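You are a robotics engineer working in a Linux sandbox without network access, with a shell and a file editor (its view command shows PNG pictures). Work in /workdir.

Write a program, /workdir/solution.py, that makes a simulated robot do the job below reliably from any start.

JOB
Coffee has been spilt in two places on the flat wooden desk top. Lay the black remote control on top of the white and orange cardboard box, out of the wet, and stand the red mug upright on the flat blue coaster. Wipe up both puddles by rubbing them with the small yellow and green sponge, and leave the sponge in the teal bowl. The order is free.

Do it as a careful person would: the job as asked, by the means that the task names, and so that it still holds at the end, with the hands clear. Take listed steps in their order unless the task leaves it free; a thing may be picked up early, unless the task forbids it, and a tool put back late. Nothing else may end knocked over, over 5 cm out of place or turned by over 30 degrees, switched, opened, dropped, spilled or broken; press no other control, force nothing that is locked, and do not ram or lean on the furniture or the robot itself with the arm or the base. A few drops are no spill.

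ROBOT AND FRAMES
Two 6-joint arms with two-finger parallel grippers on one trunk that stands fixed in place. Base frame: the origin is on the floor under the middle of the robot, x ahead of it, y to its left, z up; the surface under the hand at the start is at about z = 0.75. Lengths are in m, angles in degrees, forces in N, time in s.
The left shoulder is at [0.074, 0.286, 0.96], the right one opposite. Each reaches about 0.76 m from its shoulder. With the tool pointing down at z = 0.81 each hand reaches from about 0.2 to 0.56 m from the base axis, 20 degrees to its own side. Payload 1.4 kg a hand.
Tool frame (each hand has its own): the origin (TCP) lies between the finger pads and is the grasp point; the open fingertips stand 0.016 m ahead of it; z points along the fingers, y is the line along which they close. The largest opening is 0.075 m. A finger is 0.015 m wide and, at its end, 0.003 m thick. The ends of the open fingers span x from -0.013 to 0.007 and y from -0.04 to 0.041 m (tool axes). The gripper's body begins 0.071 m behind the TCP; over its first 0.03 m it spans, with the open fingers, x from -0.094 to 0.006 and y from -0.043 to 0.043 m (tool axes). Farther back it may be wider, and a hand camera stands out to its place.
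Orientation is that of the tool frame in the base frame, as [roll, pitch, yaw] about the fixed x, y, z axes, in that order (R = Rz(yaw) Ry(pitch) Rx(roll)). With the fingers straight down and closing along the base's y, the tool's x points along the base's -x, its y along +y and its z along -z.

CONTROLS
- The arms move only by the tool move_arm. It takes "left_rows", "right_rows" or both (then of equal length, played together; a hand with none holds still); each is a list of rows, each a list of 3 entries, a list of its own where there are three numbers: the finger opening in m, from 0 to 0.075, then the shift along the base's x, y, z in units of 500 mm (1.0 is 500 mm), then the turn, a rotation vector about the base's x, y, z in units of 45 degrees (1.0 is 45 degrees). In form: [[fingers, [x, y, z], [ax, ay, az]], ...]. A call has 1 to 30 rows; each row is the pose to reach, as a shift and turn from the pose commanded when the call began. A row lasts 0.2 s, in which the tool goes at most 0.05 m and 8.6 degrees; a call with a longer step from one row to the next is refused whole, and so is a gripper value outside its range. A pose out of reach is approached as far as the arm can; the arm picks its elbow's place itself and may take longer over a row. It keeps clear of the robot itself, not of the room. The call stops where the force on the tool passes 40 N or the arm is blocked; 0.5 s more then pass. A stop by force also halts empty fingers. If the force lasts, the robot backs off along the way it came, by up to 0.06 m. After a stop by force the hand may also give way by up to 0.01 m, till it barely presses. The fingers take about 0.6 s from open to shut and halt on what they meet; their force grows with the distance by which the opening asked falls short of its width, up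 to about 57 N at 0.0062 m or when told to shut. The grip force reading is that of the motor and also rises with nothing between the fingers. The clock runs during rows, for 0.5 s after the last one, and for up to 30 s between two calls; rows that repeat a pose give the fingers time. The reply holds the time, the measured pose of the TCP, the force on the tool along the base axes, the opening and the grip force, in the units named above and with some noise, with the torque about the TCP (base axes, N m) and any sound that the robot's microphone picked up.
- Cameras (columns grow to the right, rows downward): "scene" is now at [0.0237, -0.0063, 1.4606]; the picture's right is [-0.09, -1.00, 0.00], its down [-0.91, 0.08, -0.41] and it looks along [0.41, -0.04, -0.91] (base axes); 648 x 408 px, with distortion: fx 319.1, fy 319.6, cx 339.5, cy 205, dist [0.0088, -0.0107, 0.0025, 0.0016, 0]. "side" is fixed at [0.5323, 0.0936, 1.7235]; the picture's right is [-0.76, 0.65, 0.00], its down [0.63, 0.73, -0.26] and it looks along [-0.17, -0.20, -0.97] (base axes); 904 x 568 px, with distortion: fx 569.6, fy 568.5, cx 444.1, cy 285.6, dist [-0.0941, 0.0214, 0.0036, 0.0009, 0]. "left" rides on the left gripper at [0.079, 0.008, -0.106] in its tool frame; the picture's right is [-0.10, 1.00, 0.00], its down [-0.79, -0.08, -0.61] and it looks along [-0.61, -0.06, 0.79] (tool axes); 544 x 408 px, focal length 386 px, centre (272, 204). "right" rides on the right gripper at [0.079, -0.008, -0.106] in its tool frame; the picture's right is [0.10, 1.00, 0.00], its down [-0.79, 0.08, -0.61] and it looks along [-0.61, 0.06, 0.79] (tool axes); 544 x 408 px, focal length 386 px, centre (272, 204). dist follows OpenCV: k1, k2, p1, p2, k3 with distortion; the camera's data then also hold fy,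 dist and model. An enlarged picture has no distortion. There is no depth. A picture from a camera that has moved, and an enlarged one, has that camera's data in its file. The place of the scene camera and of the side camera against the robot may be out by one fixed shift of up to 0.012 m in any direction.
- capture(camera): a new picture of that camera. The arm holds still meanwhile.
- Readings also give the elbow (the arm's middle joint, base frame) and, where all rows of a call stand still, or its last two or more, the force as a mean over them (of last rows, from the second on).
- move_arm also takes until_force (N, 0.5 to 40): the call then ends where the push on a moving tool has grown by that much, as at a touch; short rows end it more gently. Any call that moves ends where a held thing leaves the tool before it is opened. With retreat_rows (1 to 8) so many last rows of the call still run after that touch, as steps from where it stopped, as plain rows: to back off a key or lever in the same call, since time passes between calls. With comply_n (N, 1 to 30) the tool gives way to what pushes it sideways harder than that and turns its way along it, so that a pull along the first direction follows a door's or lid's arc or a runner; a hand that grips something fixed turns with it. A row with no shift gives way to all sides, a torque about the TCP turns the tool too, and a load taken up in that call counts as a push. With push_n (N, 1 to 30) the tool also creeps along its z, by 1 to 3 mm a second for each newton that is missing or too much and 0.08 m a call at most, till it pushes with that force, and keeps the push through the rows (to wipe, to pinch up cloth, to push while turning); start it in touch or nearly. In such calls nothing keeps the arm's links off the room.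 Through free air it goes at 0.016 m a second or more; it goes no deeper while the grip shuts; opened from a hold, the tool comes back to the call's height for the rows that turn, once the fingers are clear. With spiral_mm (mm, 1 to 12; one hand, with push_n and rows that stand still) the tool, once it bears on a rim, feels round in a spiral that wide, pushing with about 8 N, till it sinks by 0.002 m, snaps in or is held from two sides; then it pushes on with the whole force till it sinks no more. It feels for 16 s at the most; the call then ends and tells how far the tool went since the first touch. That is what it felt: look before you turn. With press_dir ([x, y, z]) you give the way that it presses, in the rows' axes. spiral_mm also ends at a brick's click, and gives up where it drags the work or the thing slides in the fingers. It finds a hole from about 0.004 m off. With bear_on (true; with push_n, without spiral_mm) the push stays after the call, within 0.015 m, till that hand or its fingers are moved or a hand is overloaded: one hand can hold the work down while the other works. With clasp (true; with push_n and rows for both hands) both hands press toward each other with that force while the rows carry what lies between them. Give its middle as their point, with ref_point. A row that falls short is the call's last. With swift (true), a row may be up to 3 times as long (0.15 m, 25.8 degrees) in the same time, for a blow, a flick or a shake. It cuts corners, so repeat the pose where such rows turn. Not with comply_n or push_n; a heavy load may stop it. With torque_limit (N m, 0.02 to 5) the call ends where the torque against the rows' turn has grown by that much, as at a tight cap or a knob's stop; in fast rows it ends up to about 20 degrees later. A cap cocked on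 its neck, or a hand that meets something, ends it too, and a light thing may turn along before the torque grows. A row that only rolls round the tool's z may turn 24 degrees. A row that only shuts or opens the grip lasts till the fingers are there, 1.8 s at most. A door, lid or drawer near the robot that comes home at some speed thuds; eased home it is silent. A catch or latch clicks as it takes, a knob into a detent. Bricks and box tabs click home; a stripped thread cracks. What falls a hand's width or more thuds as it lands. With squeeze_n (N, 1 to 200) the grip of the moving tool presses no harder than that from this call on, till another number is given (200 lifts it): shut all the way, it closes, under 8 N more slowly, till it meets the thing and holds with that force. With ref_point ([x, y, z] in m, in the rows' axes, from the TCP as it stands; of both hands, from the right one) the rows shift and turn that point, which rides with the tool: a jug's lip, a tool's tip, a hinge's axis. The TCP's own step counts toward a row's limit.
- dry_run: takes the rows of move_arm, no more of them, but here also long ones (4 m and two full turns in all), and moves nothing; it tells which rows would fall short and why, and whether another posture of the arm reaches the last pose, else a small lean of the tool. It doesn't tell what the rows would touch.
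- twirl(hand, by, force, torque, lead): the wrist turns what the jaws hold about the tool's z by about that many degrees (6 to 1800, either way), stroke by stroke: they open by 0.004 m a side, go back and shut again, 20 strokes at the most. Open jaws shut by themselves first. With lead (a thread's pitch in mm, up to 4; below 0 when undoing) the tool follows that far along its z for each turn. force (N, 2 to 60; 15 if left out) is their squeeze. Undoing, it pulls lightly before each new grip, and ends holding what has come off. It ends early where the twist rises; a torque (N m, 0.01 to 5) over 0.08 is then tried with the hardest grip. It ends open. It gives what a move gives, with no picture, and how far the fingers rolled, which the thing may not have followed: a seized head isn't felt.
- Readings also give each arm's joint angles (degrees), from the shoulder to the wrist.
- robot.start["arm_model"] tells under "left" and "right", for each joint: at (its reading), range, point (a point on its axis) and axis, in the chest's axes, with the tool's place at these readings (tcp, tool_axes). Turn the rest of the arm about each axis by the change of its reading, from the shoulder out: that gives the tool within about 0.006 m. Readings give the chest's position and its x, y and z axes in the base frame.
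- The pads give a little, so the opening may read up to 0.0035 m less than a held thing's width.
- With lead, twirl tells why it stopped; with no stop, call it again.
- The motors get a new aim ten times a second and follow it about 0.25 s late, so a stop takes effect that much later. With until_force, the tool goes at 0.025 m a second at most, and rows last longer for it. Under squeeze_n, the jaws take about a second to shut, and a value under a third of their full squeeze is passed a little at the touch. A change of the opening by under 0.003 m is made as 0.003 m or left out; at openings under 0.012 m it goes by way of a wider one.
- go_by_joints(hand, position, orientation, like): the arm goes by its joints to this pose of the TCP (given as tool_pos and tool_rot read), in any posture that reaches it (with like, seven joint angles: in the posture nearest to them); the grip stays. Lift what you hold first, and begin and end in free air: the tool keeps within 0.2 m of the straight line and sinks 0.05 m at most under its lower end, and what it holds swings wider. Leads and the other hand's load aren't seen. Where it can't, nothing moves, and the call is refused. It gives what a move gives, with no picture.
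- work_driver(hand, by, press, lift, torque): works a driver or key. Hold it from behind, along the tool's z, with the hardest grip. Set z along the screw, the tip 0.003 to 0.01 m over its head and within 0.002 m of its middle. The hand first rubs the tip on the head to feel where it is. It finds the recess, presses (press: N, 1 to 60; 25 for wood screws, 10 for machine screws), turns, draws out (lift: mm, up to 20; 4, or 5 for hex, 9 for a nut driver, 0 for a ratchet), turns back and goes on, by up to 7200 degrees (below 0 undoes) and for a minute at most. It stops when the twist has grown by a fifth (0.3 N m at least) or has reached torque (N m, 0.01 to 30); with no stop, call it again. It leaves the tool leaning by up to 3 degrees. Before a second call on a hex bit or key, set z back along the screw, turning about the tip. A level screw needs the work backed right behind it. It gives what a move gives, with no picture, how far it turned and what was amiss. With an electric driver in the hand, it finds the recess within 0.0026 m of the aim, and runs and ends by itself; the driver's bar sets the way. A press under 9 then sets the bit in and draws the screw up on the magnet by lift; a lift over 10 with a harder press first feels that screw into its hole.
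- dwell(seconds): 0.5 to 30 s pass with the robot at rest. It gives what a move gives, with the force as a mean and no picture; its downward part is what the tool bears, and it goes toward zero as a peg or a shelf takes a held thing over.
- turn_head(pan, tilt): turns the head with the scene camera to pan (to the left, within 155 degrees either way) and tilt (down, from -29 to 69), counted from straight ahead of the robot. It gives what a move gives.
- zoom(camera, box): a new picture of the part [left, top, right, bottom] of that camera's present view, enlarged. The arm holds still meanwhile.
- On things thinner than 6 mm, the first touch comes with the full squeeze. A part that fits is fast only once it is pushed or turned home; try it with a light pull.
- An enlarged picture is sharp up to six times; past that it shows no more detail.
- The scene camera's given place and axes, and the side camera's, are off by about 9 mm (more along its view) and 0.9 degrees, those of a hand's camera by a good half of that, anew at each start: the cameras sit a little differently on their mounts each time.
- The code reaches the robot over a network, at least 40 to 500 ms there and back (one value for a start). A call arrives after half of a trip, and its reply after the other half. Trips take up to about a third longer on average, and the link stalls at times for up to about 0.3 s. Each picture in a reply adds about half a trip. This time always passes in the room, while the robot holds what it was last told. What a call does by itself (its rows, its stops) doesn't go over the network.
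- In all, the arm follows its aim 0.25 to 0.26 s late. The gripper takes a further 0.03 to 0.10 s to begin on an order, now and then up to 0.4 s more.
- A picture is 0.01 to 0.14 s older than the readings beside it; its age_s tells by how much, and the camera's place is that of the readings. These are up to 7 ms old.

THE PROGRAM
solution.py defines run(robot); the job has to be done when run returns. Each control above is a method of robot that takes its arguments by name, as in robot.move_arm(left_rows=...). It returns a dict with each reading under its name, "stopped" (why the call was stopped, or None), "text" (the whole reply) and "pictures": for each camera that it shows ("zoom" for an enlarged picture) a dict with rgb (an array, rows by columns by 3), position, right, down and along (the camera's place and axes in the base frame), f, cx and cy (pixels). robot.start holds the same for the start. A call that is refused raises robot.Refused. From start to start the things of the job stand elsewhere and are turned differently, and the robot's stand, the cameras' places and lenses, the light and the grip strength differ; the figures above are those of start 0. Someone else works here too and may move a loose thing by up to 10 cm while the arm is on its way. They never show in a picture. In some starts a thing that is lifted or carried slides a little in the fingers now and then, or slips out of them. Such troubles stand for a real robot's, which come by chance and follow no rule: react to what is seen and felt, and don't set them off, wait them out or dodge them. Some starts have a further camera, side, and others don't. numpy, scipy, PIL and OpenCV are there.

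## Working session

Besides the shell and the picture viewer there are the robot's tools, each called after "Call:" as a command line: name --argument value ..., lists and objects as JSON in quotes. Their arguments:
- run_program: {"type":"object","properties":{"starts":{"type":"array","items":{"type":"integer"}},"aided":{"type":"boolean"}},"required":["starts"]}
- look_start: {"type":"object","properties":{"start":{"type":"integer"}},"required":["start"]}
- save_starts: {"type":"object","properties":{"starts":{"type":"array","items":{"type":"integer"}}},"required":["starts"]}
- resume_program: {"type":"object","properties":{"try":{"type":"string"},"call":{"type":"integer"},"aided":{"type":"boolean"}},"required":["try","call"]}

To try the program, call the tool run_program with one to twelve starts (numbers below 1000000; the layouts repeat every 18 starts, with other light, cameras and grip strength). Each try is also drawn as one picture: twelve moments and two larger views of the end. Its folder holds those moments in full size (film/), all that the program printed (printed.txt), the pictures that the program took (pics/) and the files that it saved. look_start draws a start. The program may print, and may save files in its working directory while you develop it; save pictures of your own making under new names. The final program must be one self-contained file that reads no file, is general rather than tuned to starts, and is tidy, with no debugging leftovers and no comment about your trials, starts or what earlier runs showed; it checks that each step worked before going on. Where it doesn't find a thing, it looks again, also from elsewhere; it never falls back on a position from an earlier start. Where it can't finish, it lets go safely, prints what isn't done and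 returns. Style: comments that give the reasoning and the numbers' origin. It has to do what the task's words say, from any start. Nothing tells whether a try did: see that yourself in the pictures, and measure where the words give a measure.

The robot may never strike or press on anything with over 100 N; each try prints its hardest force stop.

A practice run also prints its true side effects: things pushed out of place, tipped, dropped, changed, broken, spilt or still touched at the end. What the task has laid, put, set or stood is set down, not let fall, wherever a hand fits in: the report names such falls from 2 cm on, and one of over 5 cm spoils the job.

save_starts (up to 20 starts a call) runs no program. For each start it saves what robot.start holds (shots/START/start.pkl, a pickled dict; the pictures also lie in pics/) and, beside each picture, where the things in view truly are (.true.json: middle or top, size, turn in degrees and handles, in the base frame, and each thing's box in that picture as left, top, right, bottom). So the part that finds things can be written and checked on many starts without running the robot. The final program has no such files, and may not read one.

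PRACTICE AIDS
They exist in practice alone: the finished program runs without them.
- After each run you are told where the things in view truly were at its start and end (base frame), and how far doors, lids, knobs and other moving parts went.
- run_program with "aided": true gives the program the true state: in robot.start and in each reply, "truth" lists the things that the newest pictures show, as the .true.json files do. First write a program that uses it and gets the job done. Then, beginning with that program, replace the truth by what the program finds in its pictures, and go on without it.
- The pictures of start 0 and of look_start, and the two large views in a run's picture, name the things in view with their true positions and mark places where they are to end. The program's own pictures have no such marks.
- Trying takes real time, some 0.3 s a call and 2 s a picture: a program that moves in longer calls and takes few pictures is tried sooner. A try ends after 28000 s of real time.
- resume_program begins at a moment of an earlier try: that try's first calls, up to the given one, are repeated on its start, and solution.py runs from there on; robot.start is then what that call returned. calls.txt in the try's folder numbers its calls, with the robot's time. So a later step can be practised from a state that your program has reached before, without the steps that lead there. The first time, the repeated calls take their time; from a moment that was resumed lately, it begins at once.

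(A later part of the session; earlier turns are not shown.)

Call:
run_program --starts '[600,601,602,603,604,605,606,607,608,609,610,611]'

```text
start 600: the program ran to its end; ended at 302 s after 223 calls; force stops 0; side effects: none; picture: runs/029_start600/film.png
truly, at the start (base frame, m): remote control middle [0.515, -0.05, 0.76], turned 92.0 degrees; thermal box middle [0.48, 0.12, 0.783], turned -90.0 degrees; mug middle [0.335, 0.176, 0.8], turned 140.0 degrees; printed coaster middle [0.597, 0.146, 0.76], turned 81.0 degrees; sponge middle [0.34, -0.21, 0.766]; food bowl middle [0.481, -0.315, 0.771], turned 23.0 degrees; remote control power key middle [0.447, -0.062, 0.771], slid to -0.0 (shut 0.0, open 0.002); remote control input key middle [0.47, -0.043, 0.771], slid to -0.0 (shut 0.0, open 0.002); remote control brighter key middle [0.495, -0.06, 0.771], slid to -0.0 (shut 0.0, open 0.002); remote control dimmer key middle [0.52, -0.041, 0.771], slid to -0.0 (shut 0.0, open 0.002); black keyboard mute key middle [0.45, 0.322, 0.774], slid to -0.0 (shut 0.0, open 0.004); black keyboard number pad enter key middle [0.469, 0.322, 0.774], slid to -0.0 (shut 0.0, open 0.004); black keyboard number pad dot key middle [0.45, 0.341, 0.774], slid to -0.0 (shut 0.0, open 0.004); black keyboard calc key middle [0.488, 0.323, 0.774], slid to -0.0 (shut 0.0, open 0.004); black keyboard number pad three key middle [0.469, 0.341, 0.774], slid to -0.0 (shut 0.0, open 0.004); black keyboard number pad zero key middle [0.449, 0.36, 0.774], slid to -0.0 (shut 0.0, open 0.004)
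truly, at the end (base frame, m): remote control middle [0.484, 0.134, 0.823], turned 9.0 degrees; thermal box middle [0.48, 0.12, 0.783], turned -90.0 degrees; mug middle [0.591, 0.133, 0.814], turned -104.0 degrees; printed coaster middle [0.597, 0.146, 0.76], turned 81.0 degrees; sponge middle [0.481, -0.314, 0.775]; food bowl middle [0.481, -0.315, 0.771], turned 23.0 degrees; gamepad right stick middle [0.352, 0.448, 0.799], turned to -0.0 degrees (shut -20.0, open 20.0); gamepad left stick middle [0.343, 0.491, 0.799], turned to -0.0 degrees (shut -20.0, open 20.0); gamepad two key middle [0.375, 0.424, 0.79], slid to -0.0 (shut 0.0, open 0.002); gamepad pause key middle [0.374, 0.475, 0.791], slid to -0.0 (shut 0.0, open 0.002); gamepad middle [0.341, 0.469, 0.773], turned -78.0 degrees; gamepad cross key middle [0.36, 0.518, 0.791], slid to -0.0 (shut 0.0, open 0.002); black keyboard right ctrl key middle [0.447, 0.436, 0.774], slid to -0.0 (shut 0.0, open 0.004); black keyboard left key middle [0.448, 0.417, 0.774], slid to -0.0 (shut 0.0, open 0.004); black keyboard fn key middle [0.447, 0.455, 0.774], slid to -0.0 (shut 0.0, open 0.004); black keyboard down key middle [0.448, 0.398, 0.774], slid to -0.0 (shut 0.0, open 0.004)
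truly, parts that move: remote control power key slides from 0 (shut) to 2 (open) mm: -0 at the start, -0 to -0 on the way, -0 at the end; remote control input key slides from 0 (shut) to 2 (open) mm: -0 at the start, -0 to -0 on the way, -0 at the end; remote control brighter key slides from 0 (shut) to 2 (open) mm: -0 at the start, -0 to -0 on the way, -0 at the end; remote control dimmer key slides from 0 (shut) to 2 (open) mm: -0 at the start, -0 to -0 on the way, -0 at the end; black keyboard mute key slides from 0 (shut) to 4 (open) mm: -0 at the start, -0 to -0 on the way, -0 at the end; black keyboard number pad enter key slides from 0 (shut) to 4 (open) mm: -0 at the start, -0 to -0 on the way, -0 at the end; black keyboard number pad dot key slides from 0 (shut) to 4 (open) mm: -0 at the start, -0 to -0 on the way, -0 at the end; black keyboard calc key slides from 0 (shut) to 4 (open) mm: -0 at the start, -0 to -0 on the way, -0 at the end
All is done.

start 601: the program ran to its end; ended at 361 s after 226 calls; force stops 0; side effects: none; picture: runs/029_start601/film.png
truly, at the start (base frame, m): remote control middle [0.455, -0.005, 0.76], turned -83.0 degrees; thermal box middle [0.43, 0.17, 0.783], turned -90.0 degrees; mug middle [0.326, 0.126, 0.8], turned 87.0 degrees; printed coaster middle [0.574, 0.204, 0.76], turned 116.0 degrees; sponge middle [0.288, -0.182, 0.766]; food bowl middle [0.482, -0.246, 0.771], turned 88.0 degrees; remote control dimmer key middle [0.451, -0.015, 0.771], slid to -0.0 (shut 0.0, open 0.002); remote control brighter key middle [0.474, 0.006, 0.771], slid to -0.0 (shut 0.0, open 0.002); remote control input key middle [0.501, -0.009, 0.771], slid to -0.0 (shut 0.0, open 0.002); remote control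 power key middle [0.521, 0.012, 0.771], slid to -0.0 (shut 0.0, open 0.002); black keyboard mute key middle [0.4, 0.372, 0.774], slid to -0.0 (shut 0.0, open 0.004); black keyboard number pad enter key middle [0.419, 0.372, 0.774], slid to -0.0 (shut 0.0, open 0.004); black keyboard calc key middle [0.438, 0.373, 0.774], slid to -0.0 (shut 0.0, open 0.004); black keyboard number pad dot key middle [0.4, 0.391, 0.774], slid to -0.0 (shut 0.0, open 0.004); black keyboard number pad three key middle [0.419, 0.391, 0.774], slid to -0.0 (shut 0.0, open 0.004); black keyboard plus key middle [0.457, 0.373, 0.774], slid to -0.0 (shut 0.0, open 0.004)
truly, at the end (base frame, m): remote control middle [0.42, 0.173, 0.823], turned -179.0 degrees; thermal box middle [0.428, 0.17, 0.783], turned -90.0 degrees; mug middle [0.564, 0.196, 0.814], turned -121.0 degrees; printed coaster middle [0.574, 0.204, 0.76], turned 116.0 degrees; sponge middle [0.559, -0.248, 0.778]; food bowl middle [0.558, -0.246, 0.771], turned 84.0 degrees; gamepad right stick middle [0.302, 0.498, 0.799], turned to -0.0 degrees (shut -20.0, open 20.0); gamepad left stick middle [0.293, 0.541, 0.799], turned to -0.0 degrees (shut -20.0, open 20.0); gamepad pause key middle [0.324, 0.525, 0.791], slid to -0.0 (shut 0.0, open 0.002); gamepad middle [0.291, 0.519, 0.773], turned -78.0 degrees; gamepad cross key middle [0.31, 0.568, 0.791], slid to -0.0 (shut 0.0, open 0.002); black keyboard right key middle [0.399, 0.429, 0.774], slid to -0.0 (shut 0.0, open 0.004); black keyboard down key middle [0.398, 0.448, 0.774], slid to -0.0 (shut 0.0, open 0.004); black keyboard number pad zero key middle [0.399, 0.41, 0.774], slid to -0.0 (shut 0.0, open 0.004); black keyboard left key middle [0.398, 0.467, 0.774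], slid to -0.0 (shut 0.0, open 0.004); black keyboard number pad dot key middle [0.4, 0.391, 0.774], slid to -0.0 (shut 0.0, open 0.004)
truly, parts that move: remote control dimmer key slides from 0 (shut) to 2 (open) mm: -0 at the start, -0 to -0 on the way, -0 at the end; remote control brighter key slides from 0 (shut) to 2 (open) mm: -0 at the start, -0 to -0 on the way, -0 at the end; remote control input key slides from 0 (shut) to 2 (open) mm: -0 at the start, -0 to -0 on the way, -0 at the end; remote control power key slides from 0 (shut) to 2 (open) mm: -0 at the start, -0 to -0 on the way, -0 at the end; black keyboard mute key slides from 0 (shut) to 4 (open) mm: -0 at the start, -0 to -0 on the way, -0 at the end; black keyboard number pad enter key slides from 0 (shut) to 4 (open) mm: -0 at the start, -0 to -0 on the way, -0 at the end; black keyboard calc key slides from 0 (shut) to 4 (open) mm: -0 at the start, -0 to -0 on the way, -0 at the end; black keyboard number pad dot key slides from 0 (shut) to 4 (open) mm: -0 at the start, -0 to -0 on the way, -0 at the end
All is done.

start 602: the program ran to its end; ended at 327 s after 235 calls; force stops 0; side effects: none; picture: runs/029_start602/film.png
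truly, at the start (base frame, m): remote control middle [0.49, -0.05, 0.76], turned -90.0 degrees; thermal box middle [0.387, 0.21, 0.783], turned -175.0 degrees; mug middle [0.391, 0.049, 0.8], turned -34.0 degrees; printed coaster middle [0.63, 0.135, 0.76], turned 55.0 degrees; sponge middle [0.34, -0.21, 0.766]; food bowl middle [0.438, -0.357, 0.771], turned -81.0 degrees; remote control dimmer key middle [0.485, -0.059, 0.771], slid to -0.0 (shut 0.0, open 0.002); remote control brighter key middle [0.51, -0.041, 0.771], slid to -0.0 (shut 0.0, open 0.002); remote control input key middle [0.535, -0.059, 0.771], slid to -0.0 (shut 0.0, open 0.002); black keyboard mute key middle [0.45, 0.322, 0.774], slid to -0.0 (shut 0.0, open 0.004); remote control power key middle [0.558, -0.041, 0.771], slid to -0.0 (shut 0.0, open 0.002); black keyboard number pad enter key middle [0.469, 0.322, 0.774], slid to -0.0 (shut 0.0, open 0.004); black keyboard number pad dot key middle [0.45, 0.341, 0.774], slid to -0.0 (shut 0.0, open 0.004); black keyboard calc key middle [0.488, 0.323, 0.774], slid to -0.0 (shut 0.0, open 0.004); black keyboard number pad three key middle [0.469, 0.341, 0.774], slid to -0.0 (shut 0.0, open 0.004); black keyboard number pad zero key middle [0.449, 0.36, 0.774], slid to -0.0 (shut 0.0, open 0.004)
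truly, at the end (base frame, m): remote control middle [0.381, 0.2, 0.823], turned -88.0 degrees; thermal box middle [0.387, 0.21, 0.783], turned -175.0 degrees; mug middle [0.635, 0.124, 0.814], turned -58.0 degrees; printed coaster middle [0.63, 0.135, 0.76], turned 56.0 degrees; sponge middle [0.438, -0.355, 0.774]; food bowl middle [0.438, -0.357, 0.771], turned -81.0 degrees; gamepad right stick middle [0.352, 0.448, 0.799], turned to -0.0 degrees (shut -20.0, open 20.0); gamepad left stick middle [0.343, 0.491, 0.799], turned to -0.0 degrees (shut -20.0, open 20.0); gamepad two key middle [0.375, 0.424, 0.79], slid to -0.0 (shut 0.0, open 0.002); gamepad one key middle [0.38, 0.439, 0.79], slid to -0.0 (shut 0.0, open 0.002); gamepad pause key middle [0.374, 0.475, 0.791], slid to -0.0 (shut 0.0, open 0.002); gamepad middle [0.341, 0.469, 0.773], turned -78.0 degrees; gamepad cross key middle [0.36, 0.518, 0.791], slid to -0.0 (shut 0.0, open 0.002); black keyboard right ctrl key middle [0.447, 0.436, 0.774], slid to -0.0 (shut 0.0, open 0.004); black keyboard left key middle [0.448, 0.417, 0.774], slid to -0.0 (shut 0.0, open 0.004); black keyboard fn key middle [0.447, 0.455, 0.774], slid to -0.0 (shut 0.0, open 0.004)
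truly, parts that move: remote control dimmer key slides from 0 (shut) to 2 (open) mm: -0 at the start, -0 to -0 on the way, -0 at the end; remote control brighter key slides from 0 (shut) to 2 (open) mm: -0 at the start, -0 to -0 on the way, -0 at the end; remote control input key slides from 0 (shut) to 2 (open) mm: -0 at the start, -0 to -0 on the way, -0 at the end; black keyboard mute key slides from 0 (shut) to 4 (open) mm: -0 at the start, -0 to -0 on the way, -0 at the end; remote control power key slides from 0 (shut) to 2 (open) mm: -0 at the start, -0 to -0 on the way, -0 at the end; black keyboard number pad enter key slides from 0 (shut) to 4 (open) mm: -0 at the start, -0 to -0 on the way, -0 at the end; black keyboard number pad dot key slides from 0 (shut) to 4 (open) mm: -0 at the start, -0 to -0 on the way, -0 at the end; black keyboard calc key slides from 0 (shut) to 4 (open) mm: -0 at the start, -0 to -0 on the way, -0 at the end
All is done.

start 603: the program ran to its end; ended at 255 s after 195 calls; force stops 0; side effects: none; picture: runs/029_start603/film.png
truly, at the start (base frame, m): remote control middle [0.54, 0.05, 0.76], turned -90.0 degrees; thermal box middle [0.525, 0.31, 0.783], turned -162.0 degrees; mug middle [0.402, 0.165, 0.8], turned 177.0 degrees; printed coaster middle [0.696, 0.173, 0.76], turned -104.0 degrees; sponge middle [0.406, -0.198, 0.766]; food bowl middle [0.555, -0.214, 0.771], turned -82.0 degrees; remote control dimmer key middle [0.535, 0.041, 0.771], slid to -0.0 (shut 0.0, open 0.002); remote control brighter key middle [0.56, 0.059, 0.771], slid to -0.0 (shut 0.0, open 0.002); remote control input key middle [0.585, 0.041, 0.771], slid to -0.0 (shut 0.0, open 0.002); remote control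 power key middle [0.608, 0.059, 0.771], slid to -0.0 (shut 0.0, open 0.002); black keyboard mute key middle [0.5, 0.422, 0.774], slid to -0.0 (shut 0.0, open 0.004); black keyboard number pad enter key middle [0.519, 0.422, 0.774], slid to -0.0 (shut 0.0, open 0.004); black keyboard number pad dot key middle [0.499, 0.441, 0.774], slid to -0.0 (shut 0.0, open 0.004); black keyboard calc key middle [0.538, 0.423, 0.774], slid to -0.0 (shut 0.0, open 0.004); black keyboard number pad three key middle [0.518, 0.441, 0.774], slid to -0.0 (shut 0.0, open 0.004); black keyboard number pad zero key middle [0.499, 0.46, 0.774], slid to -0.0 (shut 0.0, open 0.004)
truly, at the end (base frame, m): remote control middle [0.519, 0.29, 0.823], turned -70.0 degrees; thermal box middle [0.525, 0.31, 0.783], turned -162.0 degrees; mug middle [0.68, 0.162, 0.814], turned -130.0 degrees; printed coaster middle [0.696, 0.173, 0.76], turned -104.0 degrees; sponge middle [0.561, -0.209, 0.781]; food bowl middle [0.559, -0.211, 0.771], turned -82.0 degrees; gamepad right stick middle [0.402, 0.548, 0.799], turned to -0.0 degrees (shut -20.0, open 20.0); gamepad two key middle [0.425, 0.524, 0.79], slid to -0.0 (shut 0.0, open 0.002); gamepad left stick middle [0.392, 0.591, 0.799], turned to -0.0 degrees (shut -20.0, open 20.0); gamepad one key middle [0.43, 0.54, 0.79], slid to -0.0 (shut 0.0, open 0.002); gamepad middle [0.391, 0.569, 0.773], turned -78.0 degrees; gamepad pause key middle [0.423, 0.575, 0.791], slid to -0.0 (shut 0.0, open 0.002); gamepad cross key middle [0.41, 0.618, 0.791], slid to -0.0 (shut 0.0, open 0.002); black keyboard mute key middle [0.5, 0.422, 0.774], slid to -0.0 (shut 0.0, open 0.004); black keyboard number pad dot key middle [0.5, 0.441, 0.774], slid to -0.0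 (shut 0.0, open 0.004); black keyboard number pad zero key middle [0.499, 0.46, 0.774], slid to -0.0 (shut 0.0, open 0.004)
truly, parts that move: remote control dimmer key slides from 0 (shut) to 2 (open) mm: -0 at the start, -0 to -0 on the way, -0 at the end; remote control brighter key slides from 0 (shut) to 2 (open) mm: -0 at the start, -0 to -0 on the way, -0 at the end; remote control input key slides from 0 (shut) to 2 (open) mm: -0 at the start, -0 to -0 on the way, -0 at the end; remote control power key slides from 0 (shut) to 2 (open) mm: -0 at the start, -0 to -0 on the way, -0 at the end; black keyboard mute key slides from 0 (shut) to 4 (open) mm: -0 at the start, -0 to -0 on the way, -0 at the end; black keyboard number pad enter key slides from 0 (shut) to 4 (open) mm: -0 at the start, -0 to -0 on the way, -0 at the end; black keyboard number pad dot key slides from 0 (shut) to 4 (open) mm: -0 at the start, -0 to -0 on the way, -0 at the end; black keyboard calc key slides from 0 (shut) to 4 (open) mm: -0 at the start, -0 to -0 on the way, -0 at the end
All is done.

start 604: the program ran to its end; ended at 236 s after 191 calls; force stops 0; side effects: none; picture: runs/029_start604/film.png
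truly, at the start (base frame, m): remote control middle [0.49, 0.05, 0.76], turned -90.0 degrees; thermal box middle [0.474, 0.236, 0.783], turned 84.0 degrees; mug middle [0.345, 0.186, 0.8], turned -83.0 degrees; printed coaster middle [0.634, 0.221, 0.76], turned 126.0 degrees; sponge middle [0.332, -0.132, 0.766]; food bowl middle [0.499, -0.217, 0.771], turned 154.0 degrees; remote control dimmer key middle [0.485, 0.041, 0.771], slid to -0.0 (shut 0.0, open 0.002); remote control brighter key middle [0.51, 0.059, 0.771], slid to -0.0 (shut 0.0, open 0.002); remote control input key middle [0.535, 0.041, 0.771], slid to -0.0 (shut 0.0, open 0.002); remote control power key middle [0.558, 0.059, 0.771], slid to -0.0 (shut 0.0, open 0.002); black keyboard mute key middle [0.45, 0.422, 0.774], slid to -0.0 (shut 0.0, open 0.004); black keyboard number pad enter key middle [0.469, 0.422, 0.774], slid to -0.0 (shut 0.0, open 0.004); black keyboard number pad dot key middle [0.45, 0.441, 0.774], slid to -0.0 (shut 0.0, open 0.004); black keyboard calc key middle [0.488, 0.423, 0.774], slid to -0.0 (shut 0.0, open 0.004); black keyboard number pad three key middle [0.469, 0.441, 0.774], slid to -0.0 (shut 0.0, open 0.004); black keyboard number pad zero key middle [0.449, 0.46, 0.774], slid to -0.0 (shut 0.0, open 0.004)
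truly, at the end (base frame, m): remote control middle [0.477, 0.217, 0.823], turned -18.0 degrees; thermal box middle [0.474, 0.236, 0.783], turned 84.0 degrees; mug middle [0.654, 0.239, 0.814], turned 24.0 degrees; printed coaster middle [0.634, 0.221, 0.76], turned 127.0 degrees; sponge middle [0.5, -0.219, 0.778]; food bowl middle [0.499, -0.217, 0.771], turned 154.0 degrees; gamepad right stick middle [0.352, 0.548, 0.799], turned to -0.0 degrees (shut -20.0, open 20.0); gamepad two key middle [0.375, 0.524, 0.79], slid to -0.0 (shut 0.0, open 0.002); gamepad one key middle [0.38, 0.539, 0.79], slid to -0.0 (shut 0.0, open 0.002); gamepad left stick middle [0.343, 0.591, 0.799], turned to -0.0 degrees (shut -20.0, open 20.0); gamepad pause key middle [0.374, 0.575, 0.791], slid to -0.0 (shut 0.0, open 0.002); gamepad middle [0.341, 0.569, 0.773], turned -78.0 degrees; gamepad cross key middle [0.36, 0.618, 0.791], slid to -0.0 (shut 0.0, open 0.002); black keyboard number pad dot key middle [0.45, 0.441, 0.774], slid to -0.0 (shut 0.0, open 0.004); black keyboard mute key middle [0.45, 0.422, 0.774], slid to -0.0 (shut 0.0, open 0.004); black keyboard number pad zero key middle [0.449, 0.46, 0.774], slid to -0.0 (shut 0.0, open 0.004)
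truly, parts that move: remote control dimmer key slides from 0 (shut) to 2 (open) mm: -0 at the start, -0 to -0 on the way, -0 at the end; remote control brighter key slides from 0 (shut) to 2 (open) mm: -0 at the start, -0 to -0 on the way, -0 at the end; remote control input key slides from 0 (shut) to 2 (open) mm: -0 at the start, -0 to -0 on the way, -0 at the end; remote control power key slides from 0 (shut) to 2 (open) mm: -0 at the start, -0 to -0 on the way, -0 at the end; black keyboard mute key slides from 0 (shut) to 4 (open) mm: -0 at the start, -0 to -0 on the way, -0 at the end; black keyboard number pad enter key slides from 0 (shut) to 4 (open) mm: -0 at the start, -0 to -0 on the way, -0 at the end; black keyboard number pad dot key slides from 0 (shut) to 4 (open) mm: -0 at the start, -0 to -0 on the way, -0 at the end; black keyboard calc key slides from 0 (shut) to 4 (open) mm: -0 at the start, -0 to -0 on the way, -0 at the end
All is done.

start 605: the program ran to its end; ended at 258 s after 192 calls; force stops 0; side effects: red mug tipped; red mug was dropped, not set down; picture: runs/029_start605/film.png
truly, at the start (base frame, m): remote control middle [0.579, 0.008, 0.76], turned -87.0 degrees; thermal box middle [0.38, 0.239, 0.783], turned -153.0 degrees; mug middle [0.399, 0.079, 0.8], turned 156.0 degrees; printed coaster middle [0.567, 0.172, 0.76], turned 160.0 degrees; sponge middle [0.282, -0.16, 0.766]; food bowl middle [0.386, -0.316, 0.771], turned -4.0 degrees; black keyboard mute key middle [0.4, 0.372, 0.774], slid to -0.0 (shut 0.0, open 0.004); black keyboard number pad enter key middle [0.419, 0.372, 0.774], slid to -0.0 (shut 0.0, open 0.004); black keyboard calc key middle [0.438, 0.373, 0.774], slid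 to -0.0 (shut 0.0, open 0.004); black keyboard number pad dot key middle [0.4, 0.391, 0.774], slid to -0.0 (shut 0.0, open 0.004); black keyboard number pad three key middle [0.419, 0.391, 0.774], slid to -0.0 (shut 0.0, open 0.004); black keyboard plus key middle [0.457, 0.373, 0.774], slid to -0.0 (shut 0.0, open 0.004); remote control dimmer key middle [0.574, -0.001, 0.771], slid to -0.0 (shut 0.0, open 0.002); black keyboard number pad six key middle [0.438, 0.392, 0.774], slid to -0.0 (shut 0.0, open 0.004); black keyboard number pad zero key middle [0.399, 0.41, 0.774], slid to -0.0 (shut 0.0, open 0.004); black keyboard number pad minus key middle [0.476, 0.374, 0.774], slid to -0.0 (shut 0.0, open 0.004)
truly, at the end (base frame, m): remote control middle [0.377, 0.232, 0.823], turned -62.0 degrees; thermal box middle [0.38, 0.24, 0.783], turned -153.0 degrees; mug middle [0.442, 0.146, 0.793], turned -121.0 degrees; printed coaster middle [0.567, 0.172, 0.76], turned 160.0 degrees; sponge middle [0.385, -0.311, 0.779]; food bowl middle [0.386, -0.315, 0.771], turned -3.0 degrees; gamepad right stick middle [0.302, 0.498, 0.799], turned to -0.0 degrees (shut -20.0, open 20.0); gamepad two key middle [0.325, 0.474, 0.79], slid to -0.0 (shut 0.0, open 0.002); gamepad one key middle [0.33, 0.49, 0.79], slid to -0.0 (shut 0.0, open 0.002); gamepad left stick middle [0.293, 0.541, 0.799], turned to -0.0 degrees (shut -20.0, open 20.0); gamepad pause key middle [0.324, 0.525, 0.791], slid to -0.0 (shut 0.0, open 0.002); gamepad middle [0.291, 0.519, 0.773], turned -78.0 degrees; gamepad cross key middle [0.31, 0.568, 0.791], slid to -0.0 (shut 0.0, open 0.002); black keyboard right key middle [0.399, 0.429, 0.774], slid to -0.0 (shut 0.0, open 0.004); black keyboard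 down key middle [0.398, 0.448, 0.774], slid to -0.0 (shut 0.0, open 0.004); black keyboard number pad zero key middle [0.399, 0.41, 0.774], slid to -0.0 (shut 0.0, open 0.004)
truly, parts that move: black keyboard mute key slides from 0 (shut) to 4 (open) mm: -0 at the start, -0 to -0 on the way, -0 at the end; black keyboard number pad enter key slides from 0 (shut) to 4 (open) mm: -0 at the start, -0 to -0 on the way, -0 at the end; black keyboard calc key slides from 0 (shut) to 4 (open) mm: -0 at the start, -0 to -0 on the way, -0 at the end; black keyboard number pad dot key slides from 0 (shut) to 4 (open) mm: -0 at the start, -0 to -0 on the way, -0 at the end; black keyboard number pad three key slides from 0 (shut) to 4 (open) mm: -0 at the start, -0 to -0 on the way, -0 at the end; black keyboard plus key slides from 0 (shut) to 4 (open) mm: -0 at the start, -0 to -0 on the way, -0 at the end; remote control dimmer key slides from 0 (shut) to 2 (open) mm: -0 at the start, -0 to -0 on the way, -0 at the end; black keyboard number pad six key slides from 0 (shut) to 4 (open) mm: -0 at the start, -0 to -0 on the way, -0 at the end
While standing the mug on the coaster: the left arm was stopped: stopped in row 9 (left hand): the held thing left the tool; the commanded pose is now the measured one.
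Not done: standing the mug on the coaster.

start 606: the program ran to its end; ended at 273 s after 201 calls; force stops 0; side effects: none; picture: runs/029_start606/film.png
truly, at the start (base frame, m): remote control middle [0.49, 0.0, 0.76], turned -90.0 degrees; thermal box middle [0.494, 0.156, 0.783], turned -84.0 degrees; mug middle [0.36, 0.131, 0.8], turned 89.0 degrees; printed coaster middle [0.632, 0.126, 0.76], turned -65.0 degrees; sponge middle [0.362, -0.213, 0.766]; food bowl middle [0.507, -0.262, 0.771], turned -162.0 degrees; remote control dimmer key middle [0.485, -0.009, 0.771], slid to -0.0 (shut 0.0, open 0.002); remote control brighter key middle [0.51, 0.009, 0.771], slid to -0.0 (shut 0.0, open 0.002); remote control input key middle [0.535, -0.009, 0.771], slid to -0.0 (shut 0.0, open 0.002); remote control power key middle [0.558, 0.009, 0.771], slid to -0.0 (shut 0.0, open 0.002); black keyboard mute key middle [0.45, 0.372, 0.774], slid to -0.0 (shut 0.0, open 0.004); black keyboard number pad enter key middle [0.469, 0.372, 0.774], slid to -0.0 (shut 0.0, open 0.004); black keyboard number pad dot key middle [0.45, 0.391, 0.774], slid to -0.0 (shut 0.0, open 0.004); black keyboard calc key middle [0.488, 0.373, 0.774], slid to -0.0 (shut 0.0, open 0.004); black keyboard number pad three key middle [0.469, 0.391, 0.774], slid to -0.0 (shut 0.0, open 0.004); black keyboard plus key middle [0.507, 0.373, 0.774], slid to -0.0 (shut 0.0, open 0.004)
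truly, at the end (base frame, m): remote control middle [0.492, 0.149, 0.823], turned -17.0 degrees; thermal box middle [0.494, 0.156, 0.783], turned -84.0 degrees; mug middle [0.633, 0.142, 0.814], turned 82.0 degrees; printed coaster middle [0.632, 0.126, 0.76], turned -65.0 degrees; sponge middle [0.508, -0.261, 0.775]; food bowl middle [0.507, -0.262, 0.771], turned -162.0 degrees; gamepad right stick middle [0.352, 0.498, 0.799], turned to -0.0 degrees (shut -20.0, open 20.0); gamepad left stick middle [0.343, 0.541, 0.799], turned to -0.0 degrees (shut -20.0, open 20.0); gamepad two key middle [0.375, 0.474, 0.79], slid to -0.0 (shut 0.0, open 0.002); gamepad one key middle [0.38, 0.489, 0.79], slid to -0.0 (shut 0.0, open 0.002); gamepad pause key middle [0.374, 0.525, 0.791], slid to -0.0 (shut 0.0, open 0.002); gamepad middle [0.341, 0.519, 0.773], turned -78.0 degrees; gamepad cross key middle [0.36, 0.568, 0.791], slid to -0.0 (shut 0.0, open 0.002); black keyboard right key middle [0.449, 0.429, 0.774], slid to -0.0 (shut 0.0, open 0.004); black keyboard down key middle [0.448, 0.448, 0.774], slid to -0.0 (shut 0.0, open 0.004); black keyboard number pad zero key middle [0.449, 0.41, 0.774], slid to -0.0 (shut 0.0, open 0.004)
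truly, parts that move: remote control dimmer key slides from 0 (shut) to 2 (open) mm: -0 at the start, -0 to -0 on the way, -0 at the end; remote control brighter key slides from 0 (shut) to 2 (open) mm: -0 at the start, -0 to -0 on the way, -0 at the end; remote control input key slides from 0 (shut) to 2 (open) mm: -0 at the start, -0 to -0 on the way, -0 at the end; remote control power key slides from 0 (shut) to 2 (open) mm: -0 at the start, -0 to -0 on the way, -0 at the end; black keyboard mute key slides from 0 (shut) to 4 (open) mm: -0 at the start, -0 to -0 on the way, -0 at the end; black keyboard number pad enter key slides from 0 (shut) to 4 (open) mm: -0 at the start, -0 to -0 on the way, -0 at the end; black keyboard number pad dot key slides from 0 (shut) to 4 (open) mm: -0 at the start, -0 to -0 on the way, -0 at the end; black keyboard calc key slides from 0 (shut) to 4 (open) mm: -0 at the start, -0 to -0 on the way, -0 at the end
All is done.

start 607: the program ran to its end; ended at 392 s after 229 calls; force stops 0; side effects: none; picture: runs/029_start607/film.png
truly, at the start (base frame, m): remote control middle [0.54, 0.0, 0.76], turned -90.0 degrees; thermal box middle [0.532, 0.147, 0.783], turned -80.0 degrees; mug middle [0.399, 0.077, 0.8], turned -90.0 degrees; printed coaster middle [0.683, 0.121, 0.76], turned -64.0 degrees; sponge middle [0.39, -0.203, 0.766]; food bowl middle [0.56, -0.266, 0.771], turned -77.0 degrees; remote control dimmer key middle [0.535, -0.009, 0.771], slid to -0.0 (shut 0.0, open 0.002); remote control brighter key middle [0.56, 0.009, 0.771], slid to -0.0 (shut 0.0, open 0.002); black keyboard mute key middle [0.5, 0.372, 0.774], slid to -0.0 (shut 0.0, open 0.004); remote control input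 key middle [0.585, -0.009, 0.771], slid to -0.0 (shut 0.0, open 0.002); black keyboard number pad enter key middle [0.519, 0.372, 0.774], slid to -0.0 (shut 0.0, open 0.004); black keyboard number pad dot key middle [0.5, 0.391, 0.774], slid to -0.0 (shut 0.0, open 0.004); remote control power key middle [0.608, 0.009, 0.771], slid to -0.0 (shut 0.0, open 0.002); black keyboard calc key middle [0.538, 0.373, 0.774], slid to -0.0 (shut 0.0, open 0.004); black keyboard number pad three key middle [0.519, 0.391, 0.774], slid to -0.0 (shut 0.0, open 0.004); black keyboard number pad zero key middle [0.499, 0.41, 0.774], slid to -0.0 (shut 0.0, open 0.004)
truly, at the end (base frame, m): remote control middle [0.543, 0.162, 0.823], turned -148.0 degrees; thermal box middle [0.532, 0.147, 0.783], turned -80.0 degrees; mug middle [0.679, 0.105, 0.814], turned -90.0 degrees; printed coaster middle [0.683, 0.121, 0.76], turned -64.0 degrees; sponge middle [0.56, -0.268, 0.78]; food bowl middle [0.56, -0.266, 0.771], turned -77.0 degrees; gamepad right stick middle [0.402, 0.498, 0.799], turned to -0.0 degrees (shut -20.0, open 20.0); gamepad left stick middle [0.393, 0.541, 0.799], turned to -0.0 degrees (shut -20.0, open 20.0); gamepad middle [0.391, 0.519, 0.773], turned -78.0 degrees; gamepad cross key middle [0.41, 0.568, 0.791], slid to -0.0 (shut 0.0, open 0.002); black keyboard down key middle [0.498, 0.448, 0.774], slid to -0.0 (shut 0.0, open 0.004); black keyboard right key middle [0.499, 0.429, 0.774], slid to -0.0 (shut 0.0, open 0.004); black keyboard left key middle [0.498, 0.467, 0.774], slid to -0.0 (shut 0.0, open 0.004); black keyboard number pad zero key middle [0.499, 0.41, 0.774], slid to -0.0 (shut 0.0, open 0.004); black keyboard right ctrl key middle [0.497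, 0.486, 0.774], slid to -0.0 (shut 0.0, open 0.004); black keyboard number pad dot key middle [0.5, 0.391, 0.774], slid to -0.0 (shut 0.0, open 0.004)
truly, parts that move: remote control dimmer key slides from 0 (shut) to 2 (open) mm: -0 at the start, -0 to -0 on the way, -0 at the end; remote control brighter key slides from 0 (shut) to 2 (open) mm: -0 at the start, -0 to -0 on the way, -0 at the end; black keyboard mute key slides from 0 (shut) to 4 (open) mm: -0 at the start, -0 to -0 on the way, -0 at the end; remote control input key slides from 0 (shut) to 2 (open) mm: -0 at the start, -0 to -0 on the way, -0 at the end; black keyboard number pad enter key slides from 0 (shut) to 4 (open) mm: -0 at the start, -0 to -0 on the way, -0 at the end; black keyboard number pad dot key slides from 0 (shut) to 4 (open) mm: -0 at the start, -0 to -0 on the way, -0 at the end; remote control power key slides from 0 (shut) to 2 (open) mm: -0 at the start, -0 to -0 on the way, -0 at the end; black keyboard calc key slides from 0 (shut) to 4 (open) mm: -0 at the start, -0 to -0 on the way, -0 at the end
All is done.

start 608: the program ran to its end; ended at 247 s after 202 calls; force stops 0; side effects: none; picture: runs/029_start608/film.png
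truly, at the start (base frame, m): remote control middle [0.444, -0.056, 0.76], turned 91.0 degrees; thermal box middle [0.436, 0.194, 0.783], turned -91.0 degrees; mug middle [0.315, 0.145, 0.8], turned 77.0 degrees; printed coaster middle [0.569, 0.144, 0.76], turned 6.0 degrees; sponge middle [0.308, -0.219, 0.766]; food bowl middle [0.527, -0.308, 0.771], turned 105.0 degrees; remote control power key middle [0.376, -0.066, 0.771], slid to -0.0 (shut 0.0, open 0.002); remote control input key middle [0.399, -0.048, 0.771], slid to -0.0 (shut 0.0, open 0.002); remote control brighter key middle [0.424, -0.065, 0.771], slid to -0.0 (shut 0.0, open 0.002); remote control dimmer key middle [0.449, -0.047, 0.771], slid to -0.0 (shut 0.0, open 0.002); black keyboard mute key middle [0.4, 0.322, 0.774], slid to -0.0 (shut 0.0, open 0.004); black keyboard number pad enter key middle [0.419, 0.322, 0.774], slid to -0.0 (shut 0.0, open 0.004); black keyboard calc key middle [0.438, 0.323, 0.774], slid to -0.0 (shut 0.0, open 0.004); black keyboard number pad dot key middle [0.4, 0.341, 0.774], slid to -0.0 (shut 0.0, open 0.004); black keyboard number pad three key middle [0.419, 0.341, 0.774], slid to -0.0 (shut 0.0, open 0.004); black keyboard plus key middle [0.457, 0.323, 0.774], slid to -0.0 (shut 0.0, open 0.004)
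truly, at the end (base frame, m): remote control middle [0.434, 0.177, 0.823], turned 170.0 degrees; thermal box middle [0.436, 0.194, 0.783], turned -91.0 degrees; mug middle [0.557, 0.133, 0.814], turned -150.0 degrees; printed coaster middle [0.569, 0.144, 0.76], turned 6.0 degrees; sponge middle [0.528, -0.309, 0.777]; food bowl middle [0.527, -0.308, 0.771], turned 105.0 degrees; gamepad right stick middle [0.302, 0.448, 0.799], turned to -0.0 degrees (shut -20.0, open 20.0); gamepad left stick middle [0.293, 0.491, 0.799], turned to -0.0 degrees (shut -20.0, open 20.0); gamepad one key middle [0.33, 0.439, 0.79], slid to -0.0 (shut 0.0, open 0.002); gamepad pause key middle [0.324, 0.475, 0.791], slid to -0.0 (shut 0.0, open 0.002); gamepad cross key middle [0.31, 0.518, 0.791], slid to -0.0 (shut 0.0, open 0.002); gamepad middle [0.291, 0.469, 0.773], turned -78.0 degrees; black keyboard right ctrl key middle [0.397, 0.436, 0.774], slid to -0.0 (shut 0.0, open 0.004); black keyboard left key middle [0.398, 0.417, 0.774], slid to -0.0 (shut 0.0, open 0.004); black keyboard fn key middle [0.397, 0.455, 0.774], slid to -0.0 (shut 0.0, open 0.004); black keyboard down key middle [0.398, 0.398, 0.774], slid to -0.0 (shut 0.0, open 0.004)
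truly, parts that move: remote control power key slides from 0 (shut) to 2 (open) mm: -0 at the start, -0 to -0 on the way, -0 at the end; remote control input key slides from 0 (shut) to 2 (open) mm: -0 at the start, -0 to -0 on the way, -0 at the end; remote control brighter key slides from 0 (shut) to 2 (open) mm: -0 at the start, -0 to -0 on the way, -0 at the end; remote control dimmer key slides from 0 (shut) to 2 (open) mm: -0 at the start, -0 to -0 on the way, -0 at the end; black keyboard mute key slides from 0 (shut) to 4 (open) mm: -0 at the start, -0 to -0 on the way, -0 at the end; black keyboard number pad enter key slides from 0 (shut) to 4 (open) mm: -0 at the start, -0 to -0 on the way, -0 at the end; black keyboard calc key slides from 0 (shut) to 4 (open) mm: -0 at the start, -0 to -0 on the way, -0 at the end; black keyboard number pad dot key slides from 0 (shut) to 4 (open) mm: -0 at the start, -0 to -0 on the way, -0 at the end
All is done.

start 609: the program ran to its end; ended at 283 s after 187 calls; force stops 0; side effects: none; picture: runs/029_start609/film.png
truly, at the start (base frame, m): remote control middle [0.54, 0.0, 0.76], turned -90.0 degrees; thermal box middle [0.507, 0.169, 0.783], turned -89.0 degrees; mug middle [0.39, 0.123, 0.8], turned 97.0 degrees; printed coaster middle [0.673, 0.18, 0.76], turned -141.0 degrees; sponge middle [0.39, -0.16, 0.766]; food bowl middle [0.504, -0.291, 0.771], turned 1.0 degrees; remote control dimmer key middle [0.535, -0.009, 0.771], slid to -0.0 (shut 0.0, open 0.002); remote control brighter key middle [0.56, 0.009, 0.771], slid to -0.0 (shut 0.0, open 0.002); remote control input key middle [0.585, -0.009, 0.771], slid to -0.0 (shut 0.0, open 0.002); black keyboard mute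 key middle [0.5, 0.372, 0.774], slid to -0.0 (shut 0.0, open 0.004); remote control power key middle [0.608, 0.009, 0.771], slid to -0.0 (shut 0.0, open 0.002); black keyboard number pad enter key middle [0.519, 0.372, 0.774], slid to -0.0 (shut 0.0, open 0.004); black keyboard number pad dot key middle [0.5, 0.391, 0.774], slid to -0.0 (shut 0.0, open 0.004); black keyboard calc key middle [0.538, 0.373, 0.774], slid to -0.0 (shut 0.0, open 0.004); black keyboard number pad three key middle [0.519, 0.391, 0.774], slid to -0.0 (shut 0.0, open 0.004); black keyboard number pad zero key middle [0.499, 0.41, 0.774], slid to -0.0 (shut 0.0, open 0.004)
truly, at the end (base frame, m): remote control middle [0.509, 0.154, 0.823], turned -17.0 degrees; thermal box middle [0.507, 0.169, 0.783], turned -89.0 degrees; mug middle [0.676, 0.198, 0.814], turned 71.0 degrees; printed coaster middle [0.673, 0.18, 0.76], turned -141.0 degrees; sponge middle [0.509, -0.29, 0.776]; food bowl middle [0.508, -0.291, 0.771], turned 1.0 degrees; gamepad right stick middle [0.402, 0.498, 0.799], turned to -0.0 degrees (shut -20.0, open 20.0); gamepad left stick middle [0.393, 0.541, 0.799], turned to -0.0 degrees (shut -20.0, open 20.0); gamepad two key middle [0.425, 0.474, 0.79], slid to -0.0 (shut 0.0, open 0.002); gamepad one key middle [0.43, 0.489, 0.79], slid to -0.0 (shut 0.0, open 0.002); gamepad middle [0.391, 0.519, 0.773], turned -78.0 degrees; gamepad pause key middle [0.424, 0.525, 0.791], slid to -0.0 (shut 0.0, open 0.002); gamepad cross key middle [0.41, 0.568, 0.791], slid to -0.0 (shut 0.0, open 0.002); black keyboard right key middle [0.499, 0.429, 0.774], slid to -0.0 (shut 0.0, open 0.004); black keyboard down key middle [0.498, 0.448, 0.774], slid to -0.0 (shut 0.0,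 open 0.004); black keyboard number pad zero key middle [0.499, 0.41, 0.774], slid to -0.0 (shut 0.0, open 0.004)
truly, parts that move: remote control dimmer key slides from 0 (shut) to 2 (open) mm: -0 at the start, -0 to -0 on the way, -0 at the end; remote control brighter key slides from 0 (shut) to 2 (open) mm: -0 at the start, -0 to -0 on the way, -0 at the end; remote control input key slides from 0 (shut) to 2 (open) mm: -0 at the start, -0 to -0 on the way, -0 at the end; black keyboard mute key slides from 0 (shut) to 4 (open) mm: -0 at the start, -0 to -0 on the way, -0 at the end; remote control power key slides from 0 (shut) to 2 (open) mm: -0 at the start, -0 to -0 on the way, -0 at the end; black keyboard number pad enter key slides from 0 (shut) to 4 (open) mm: -0 at the start, -0 to -0 on the way, -0 at the end; black keyboard number pad dot key slides from 0 (shut) to 4 (open) mm: -0 at the start, -0 to -0 on the way, -0 at the end; black keyboard calc key slides from 0 (shut) to 4 (open) mm: -0 at the start, -0 to -0 on the way, -0 at the end
All is done.

start 610: the program ran to its end; ended at 254 s after 185 calls; force stops 0; side effects: none; picture: runs/029_start610/film.png
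truly, at the start (base frame, m): remote control middle [0.54, 0.05, 0.76], turned -90.0 degrees; thermal box middle [0.5, 0.289, 0.783], turned -139.0 degrees; mug middle [0.471, 0.139, 0.8], turned 3.0 degrees; printed coaster middle [0.691, 0.217, 0.76], turned -52.0 degrees; sponge middle [0.398, -0.099, 0.766]; food bowl middle [0.449, -0.271, 0.771], turned 84.0 degrees; remote control dimmer key middle [0.535, 0.041, 0.771], slid to -0.0 (shut 0.0, open 0.002); remote control brighter key middle [0.56, 0.059, 0.771], slid to -0.0 (shut 0.0, open 0.002); remote control input key middle [0.585, 0.041, 0.771], slid to -0.0 (shut 0.0, open 0.002); remote control power key middle [0.608, 0.059, 0.771], slid to -0.0 (shut 0.0, open 0.002); black keyboard mute key middle [0.5, 0.422, 0.774], slid to -0.0 (shut 0.0, open 0.004); black keyboard number pad enter key middle [0.519, 0.422, 0.774], slid to -0.0 (shut 0.0, open 0.004); black keyboard number pad dot key middle [0.5, 0.441, 0.774], slid to -0.0 (shut 0.0, open 0.004); black keyboard calc key middle [0.538, 0.423, 0.774], slid to -0.0 (shut 0.0, open 0.004); black keyboard number pad three key middle [0.519, 0.441, 0.774], slid to -0.0 (shut 0.0, open 0.004); black keyboard number pad zero key middle [0.499, 0.46, 0.774], slid to -0.0 (shut 0.0, open 0.004)
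truly, at the end (base frame, m): remote control middle [0.501, 0.284, 0.823], turned -50.0 degrees; thermal box middle [0.5, 0.289, 0.783], turned -139.0 degrees; mug middle [0.704, 0.216, 0.814], turned -18.0 degrees; printed coaster middle [0.691, 0.217, 0.76], turned -52.0 degrees; sponge middle [0.449, -0.273, 0.777]; food bowl middle [0.449, -0.271, 0.771], turned 84.0 degrees; gamepad right stick middle [0.402, 0.548, 0.799], turned to -0.0 degrees (shut -20.0, open 20.0); gamepad two key middle [0.425, 0.524, 0.79], slid to -0.0 (shut 0.0, open 0.002); gamepad one key middle [0.43, 0.539, 0.79], slid to -0.0 (shut 0.0, open 0.002); gamepad middle [0.391, 0.569, 0.773], turned -78.0 degrees; gamepad pause key middle [0.424, 0.575, 0.791], slid to -0.0 (shut 0.0, open 0.002); remote control brighter key middle [0.511, 0.304, 0.834], slid to -0.0 (shut 0.0, open 0.002); black keyboard number pad dot key middle [0.5, 0.441, 0.774], slid to -0.0 (shut 0.0, open 0.004); black keyboard mute key middle [0.5, 0.422, 0.774], slid to -0.0 (shut 0.0, open 0.004); black keyboard number pad zero key middle [0.499, 0.46, 0.774], slid to -0.0 (shut 0.0, open 0.004); black keyboard right key middle [0.499, 0.479, 0.774], slid to -0.0 (shut 0.0, open 0.004)
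truly, parts that move: remote control dimmer key slides from 0 (shut) to 2 (open) mm: -0 at the start, -0 to -0 on the way, -0 at the end; remote control brighter key slides from 0 (shut) to 2 (open) mm: -0 at the start, -0 to -0 on the way, -0 at the end; remote control input key slides from 0 (shut) to 2 (open) mm: -0 at the start, -0 to -0 on the way, -0 at the end; remote control power key slides from 0 (shut) to 2 (open) mm: -0 at the start, -0 to -0 on the way, -0 at the end; black keyboard mute key slides from 0 (shut) to 4 (open) mm: -0 at the start, -0 to -0 on the way, -0 at the end; black keyboard number pad enter key slides from 0 (shut) to 4 (open) mm: -0 at the start, -0 to -0 on the way, -0 at the end; black keyboard number pad dot key slides from 0 (shut) to 4 (open) mm: -0 at the start, -0 to -0 on the way, -0 at the end; black keyboard calc key slides from 0 (shut) to 4 (open) mm: -0 at the start, -0 to -0 on the way, -0 at the end
All is done.

start 611: the program ran to its end; ended at 257 s after 213 calls; force stops 0; side effects: spare was pushed out of place; picture: runs/029_start611/film.png
truly, at the start (base frame, m): remote control middle [0.49, -0.05, 0.76], turned -90.0 degrees; thermal box middle [0.441, 0.185, 0.783], turned -148.0 degrees; mug middle [0.349, 0.027, 0.8], turned -90.0 degrees; printed coaster middle [0.65, 0.048, 0.76], turned -103.0 degrees; sponge middle [0.344, -0.279, 0.766]; food bowl middle [0.493, -0.31, 0.771], turned 98.0 degrees; remote control dimmer key middle [0.485, -0.059, 0.771], slid to -0.0 (shut 0.0, open 0.002); remote control brighter key middle [0.51, -0.041, 0.771], slid to -0.0 (shut 0.0, open 0.002); remote control input key middle [0.535, -0.059, 0.771], slid to -0.0 (shut 0.0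, open 0.002); remote control power key middle [0.558, -0.041, 0.771], slid to -0.0 (shut 0.0, open 0.002); black keyboard mute key middle [0.45, 0.322, 0.774], slid to -0.0 (shut 0.0, open 0.004); black keyboard number pad enter key middle [0.469, 0.322, 0.774], slid to -0.0 (shut 0.0, open 0.004); black keyboard number pad dot key middle [0.45, 0.341, 0.774], slid to -0.0 (shut 0.0, open 0.004); black keyboard calc key middle [0.488, 0.323, 0.774], slid to -0.0 (shut 0.0, open 0.004); black keyboard number pad three key middle [0.469, 0.341, 0.774], slid to -0.0 (shut 0.0, open 0.004); black keyboard number pad zero key middle [0.449, 0.36, 0.774], slid to -0.0 (shut 0.0, open 0.004)
truly, at the end (base frame, m): remote control middle [0.516, 0.162, 0.823], turned -65.0 degrees; thermal box middle [0.514, 0.161, 0.783], turned -155.0 degrees; mug middle [0.665, 0.041, 0.814], turned -20.0 degrees; printed coaster middle [0.65, 0.048, 0.76], turned -103.0 degrees; sponge middle [0.494, -0.31, 0.773]; food bowl middle [0.493, -0.31, 0.771], turned 98.0 degrees; gamepad right stick middle [0.352, 0.448, 0.799], turned to -0.0 degrees (shut -20.0, open 20.0); gamepad left stick middle [0.343, 0.491, 0.799], turned to -0.0 degrees (shut -20.0, open 20.0); gamepad two key middle [0.375, 0.424, 0.79], slid to -0.0 (shut 0.0, open 0.002); gamepad pause key middle [0.374, 0.475, 0.791], slid to -0.0 (shut 0.0, open 0.002); gamepad one key middle [0.38, 0.439, 0.79], slid to -0.0 (shut 0.0, open 0.002); gamepad middle [0.341, 0.469, 0.773], turned -78.0 degrees; gamepad cross key middle [0.36, 0.518, 0.791], slid to -0.0 (shut 0.0, open 0.002); black keyboard right ctrl key middle [0.447, 0.436, 0.774], slid to -0.0 (shut 0.0, open 0.004); black keyboard fn key middle [0.447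, 0.455, 0.774], slid to -0.0 (shut 0.0, open 0.004); black keyboard left key middle [0.448, 0.417, 0.774], slid to -0.0 (shut 0.0, open 0.004)
truly, parts that move: remote control dimmer key slides from 0 (shut) to 2 (open) mm: -0 at the start, -0 to -0 on the way, -0 at the end; remote control brighter key slides from 0 (shut) to 2 (open) mm: -0 at the start, -0 to -0 on the way, -0 at the end; remote control input key slides from 0 (shut) to 2 (open) mm: -0 at the start, -0 to -0 on the way, -0 at the end; remote control power key slides from 0 (shut) to 2 (open) mm: -0 at the start, -0 to -0 on the way, -0 at the end; black keyboard mute key slides from 0 (shut) to 4 (open) mm: -0 at the start, -0 to -0 on the way, -0 at the end; black keyboard number pad enter key slides from 0 (shut) to 4 (open) mm: -0 at the start, -0 to -0 on the way, -0 at the end; black keyboard number pad dot key slides from 0 (shut) to 4 (open) mm: -0 at the start, -0 to -0 on the way, -0 at the end; black keyboard calc key slides from 0 (shut) to 4 (open) mm: -0 at the start, -0 to -0 on the way, -0 at the end
All is done.
```

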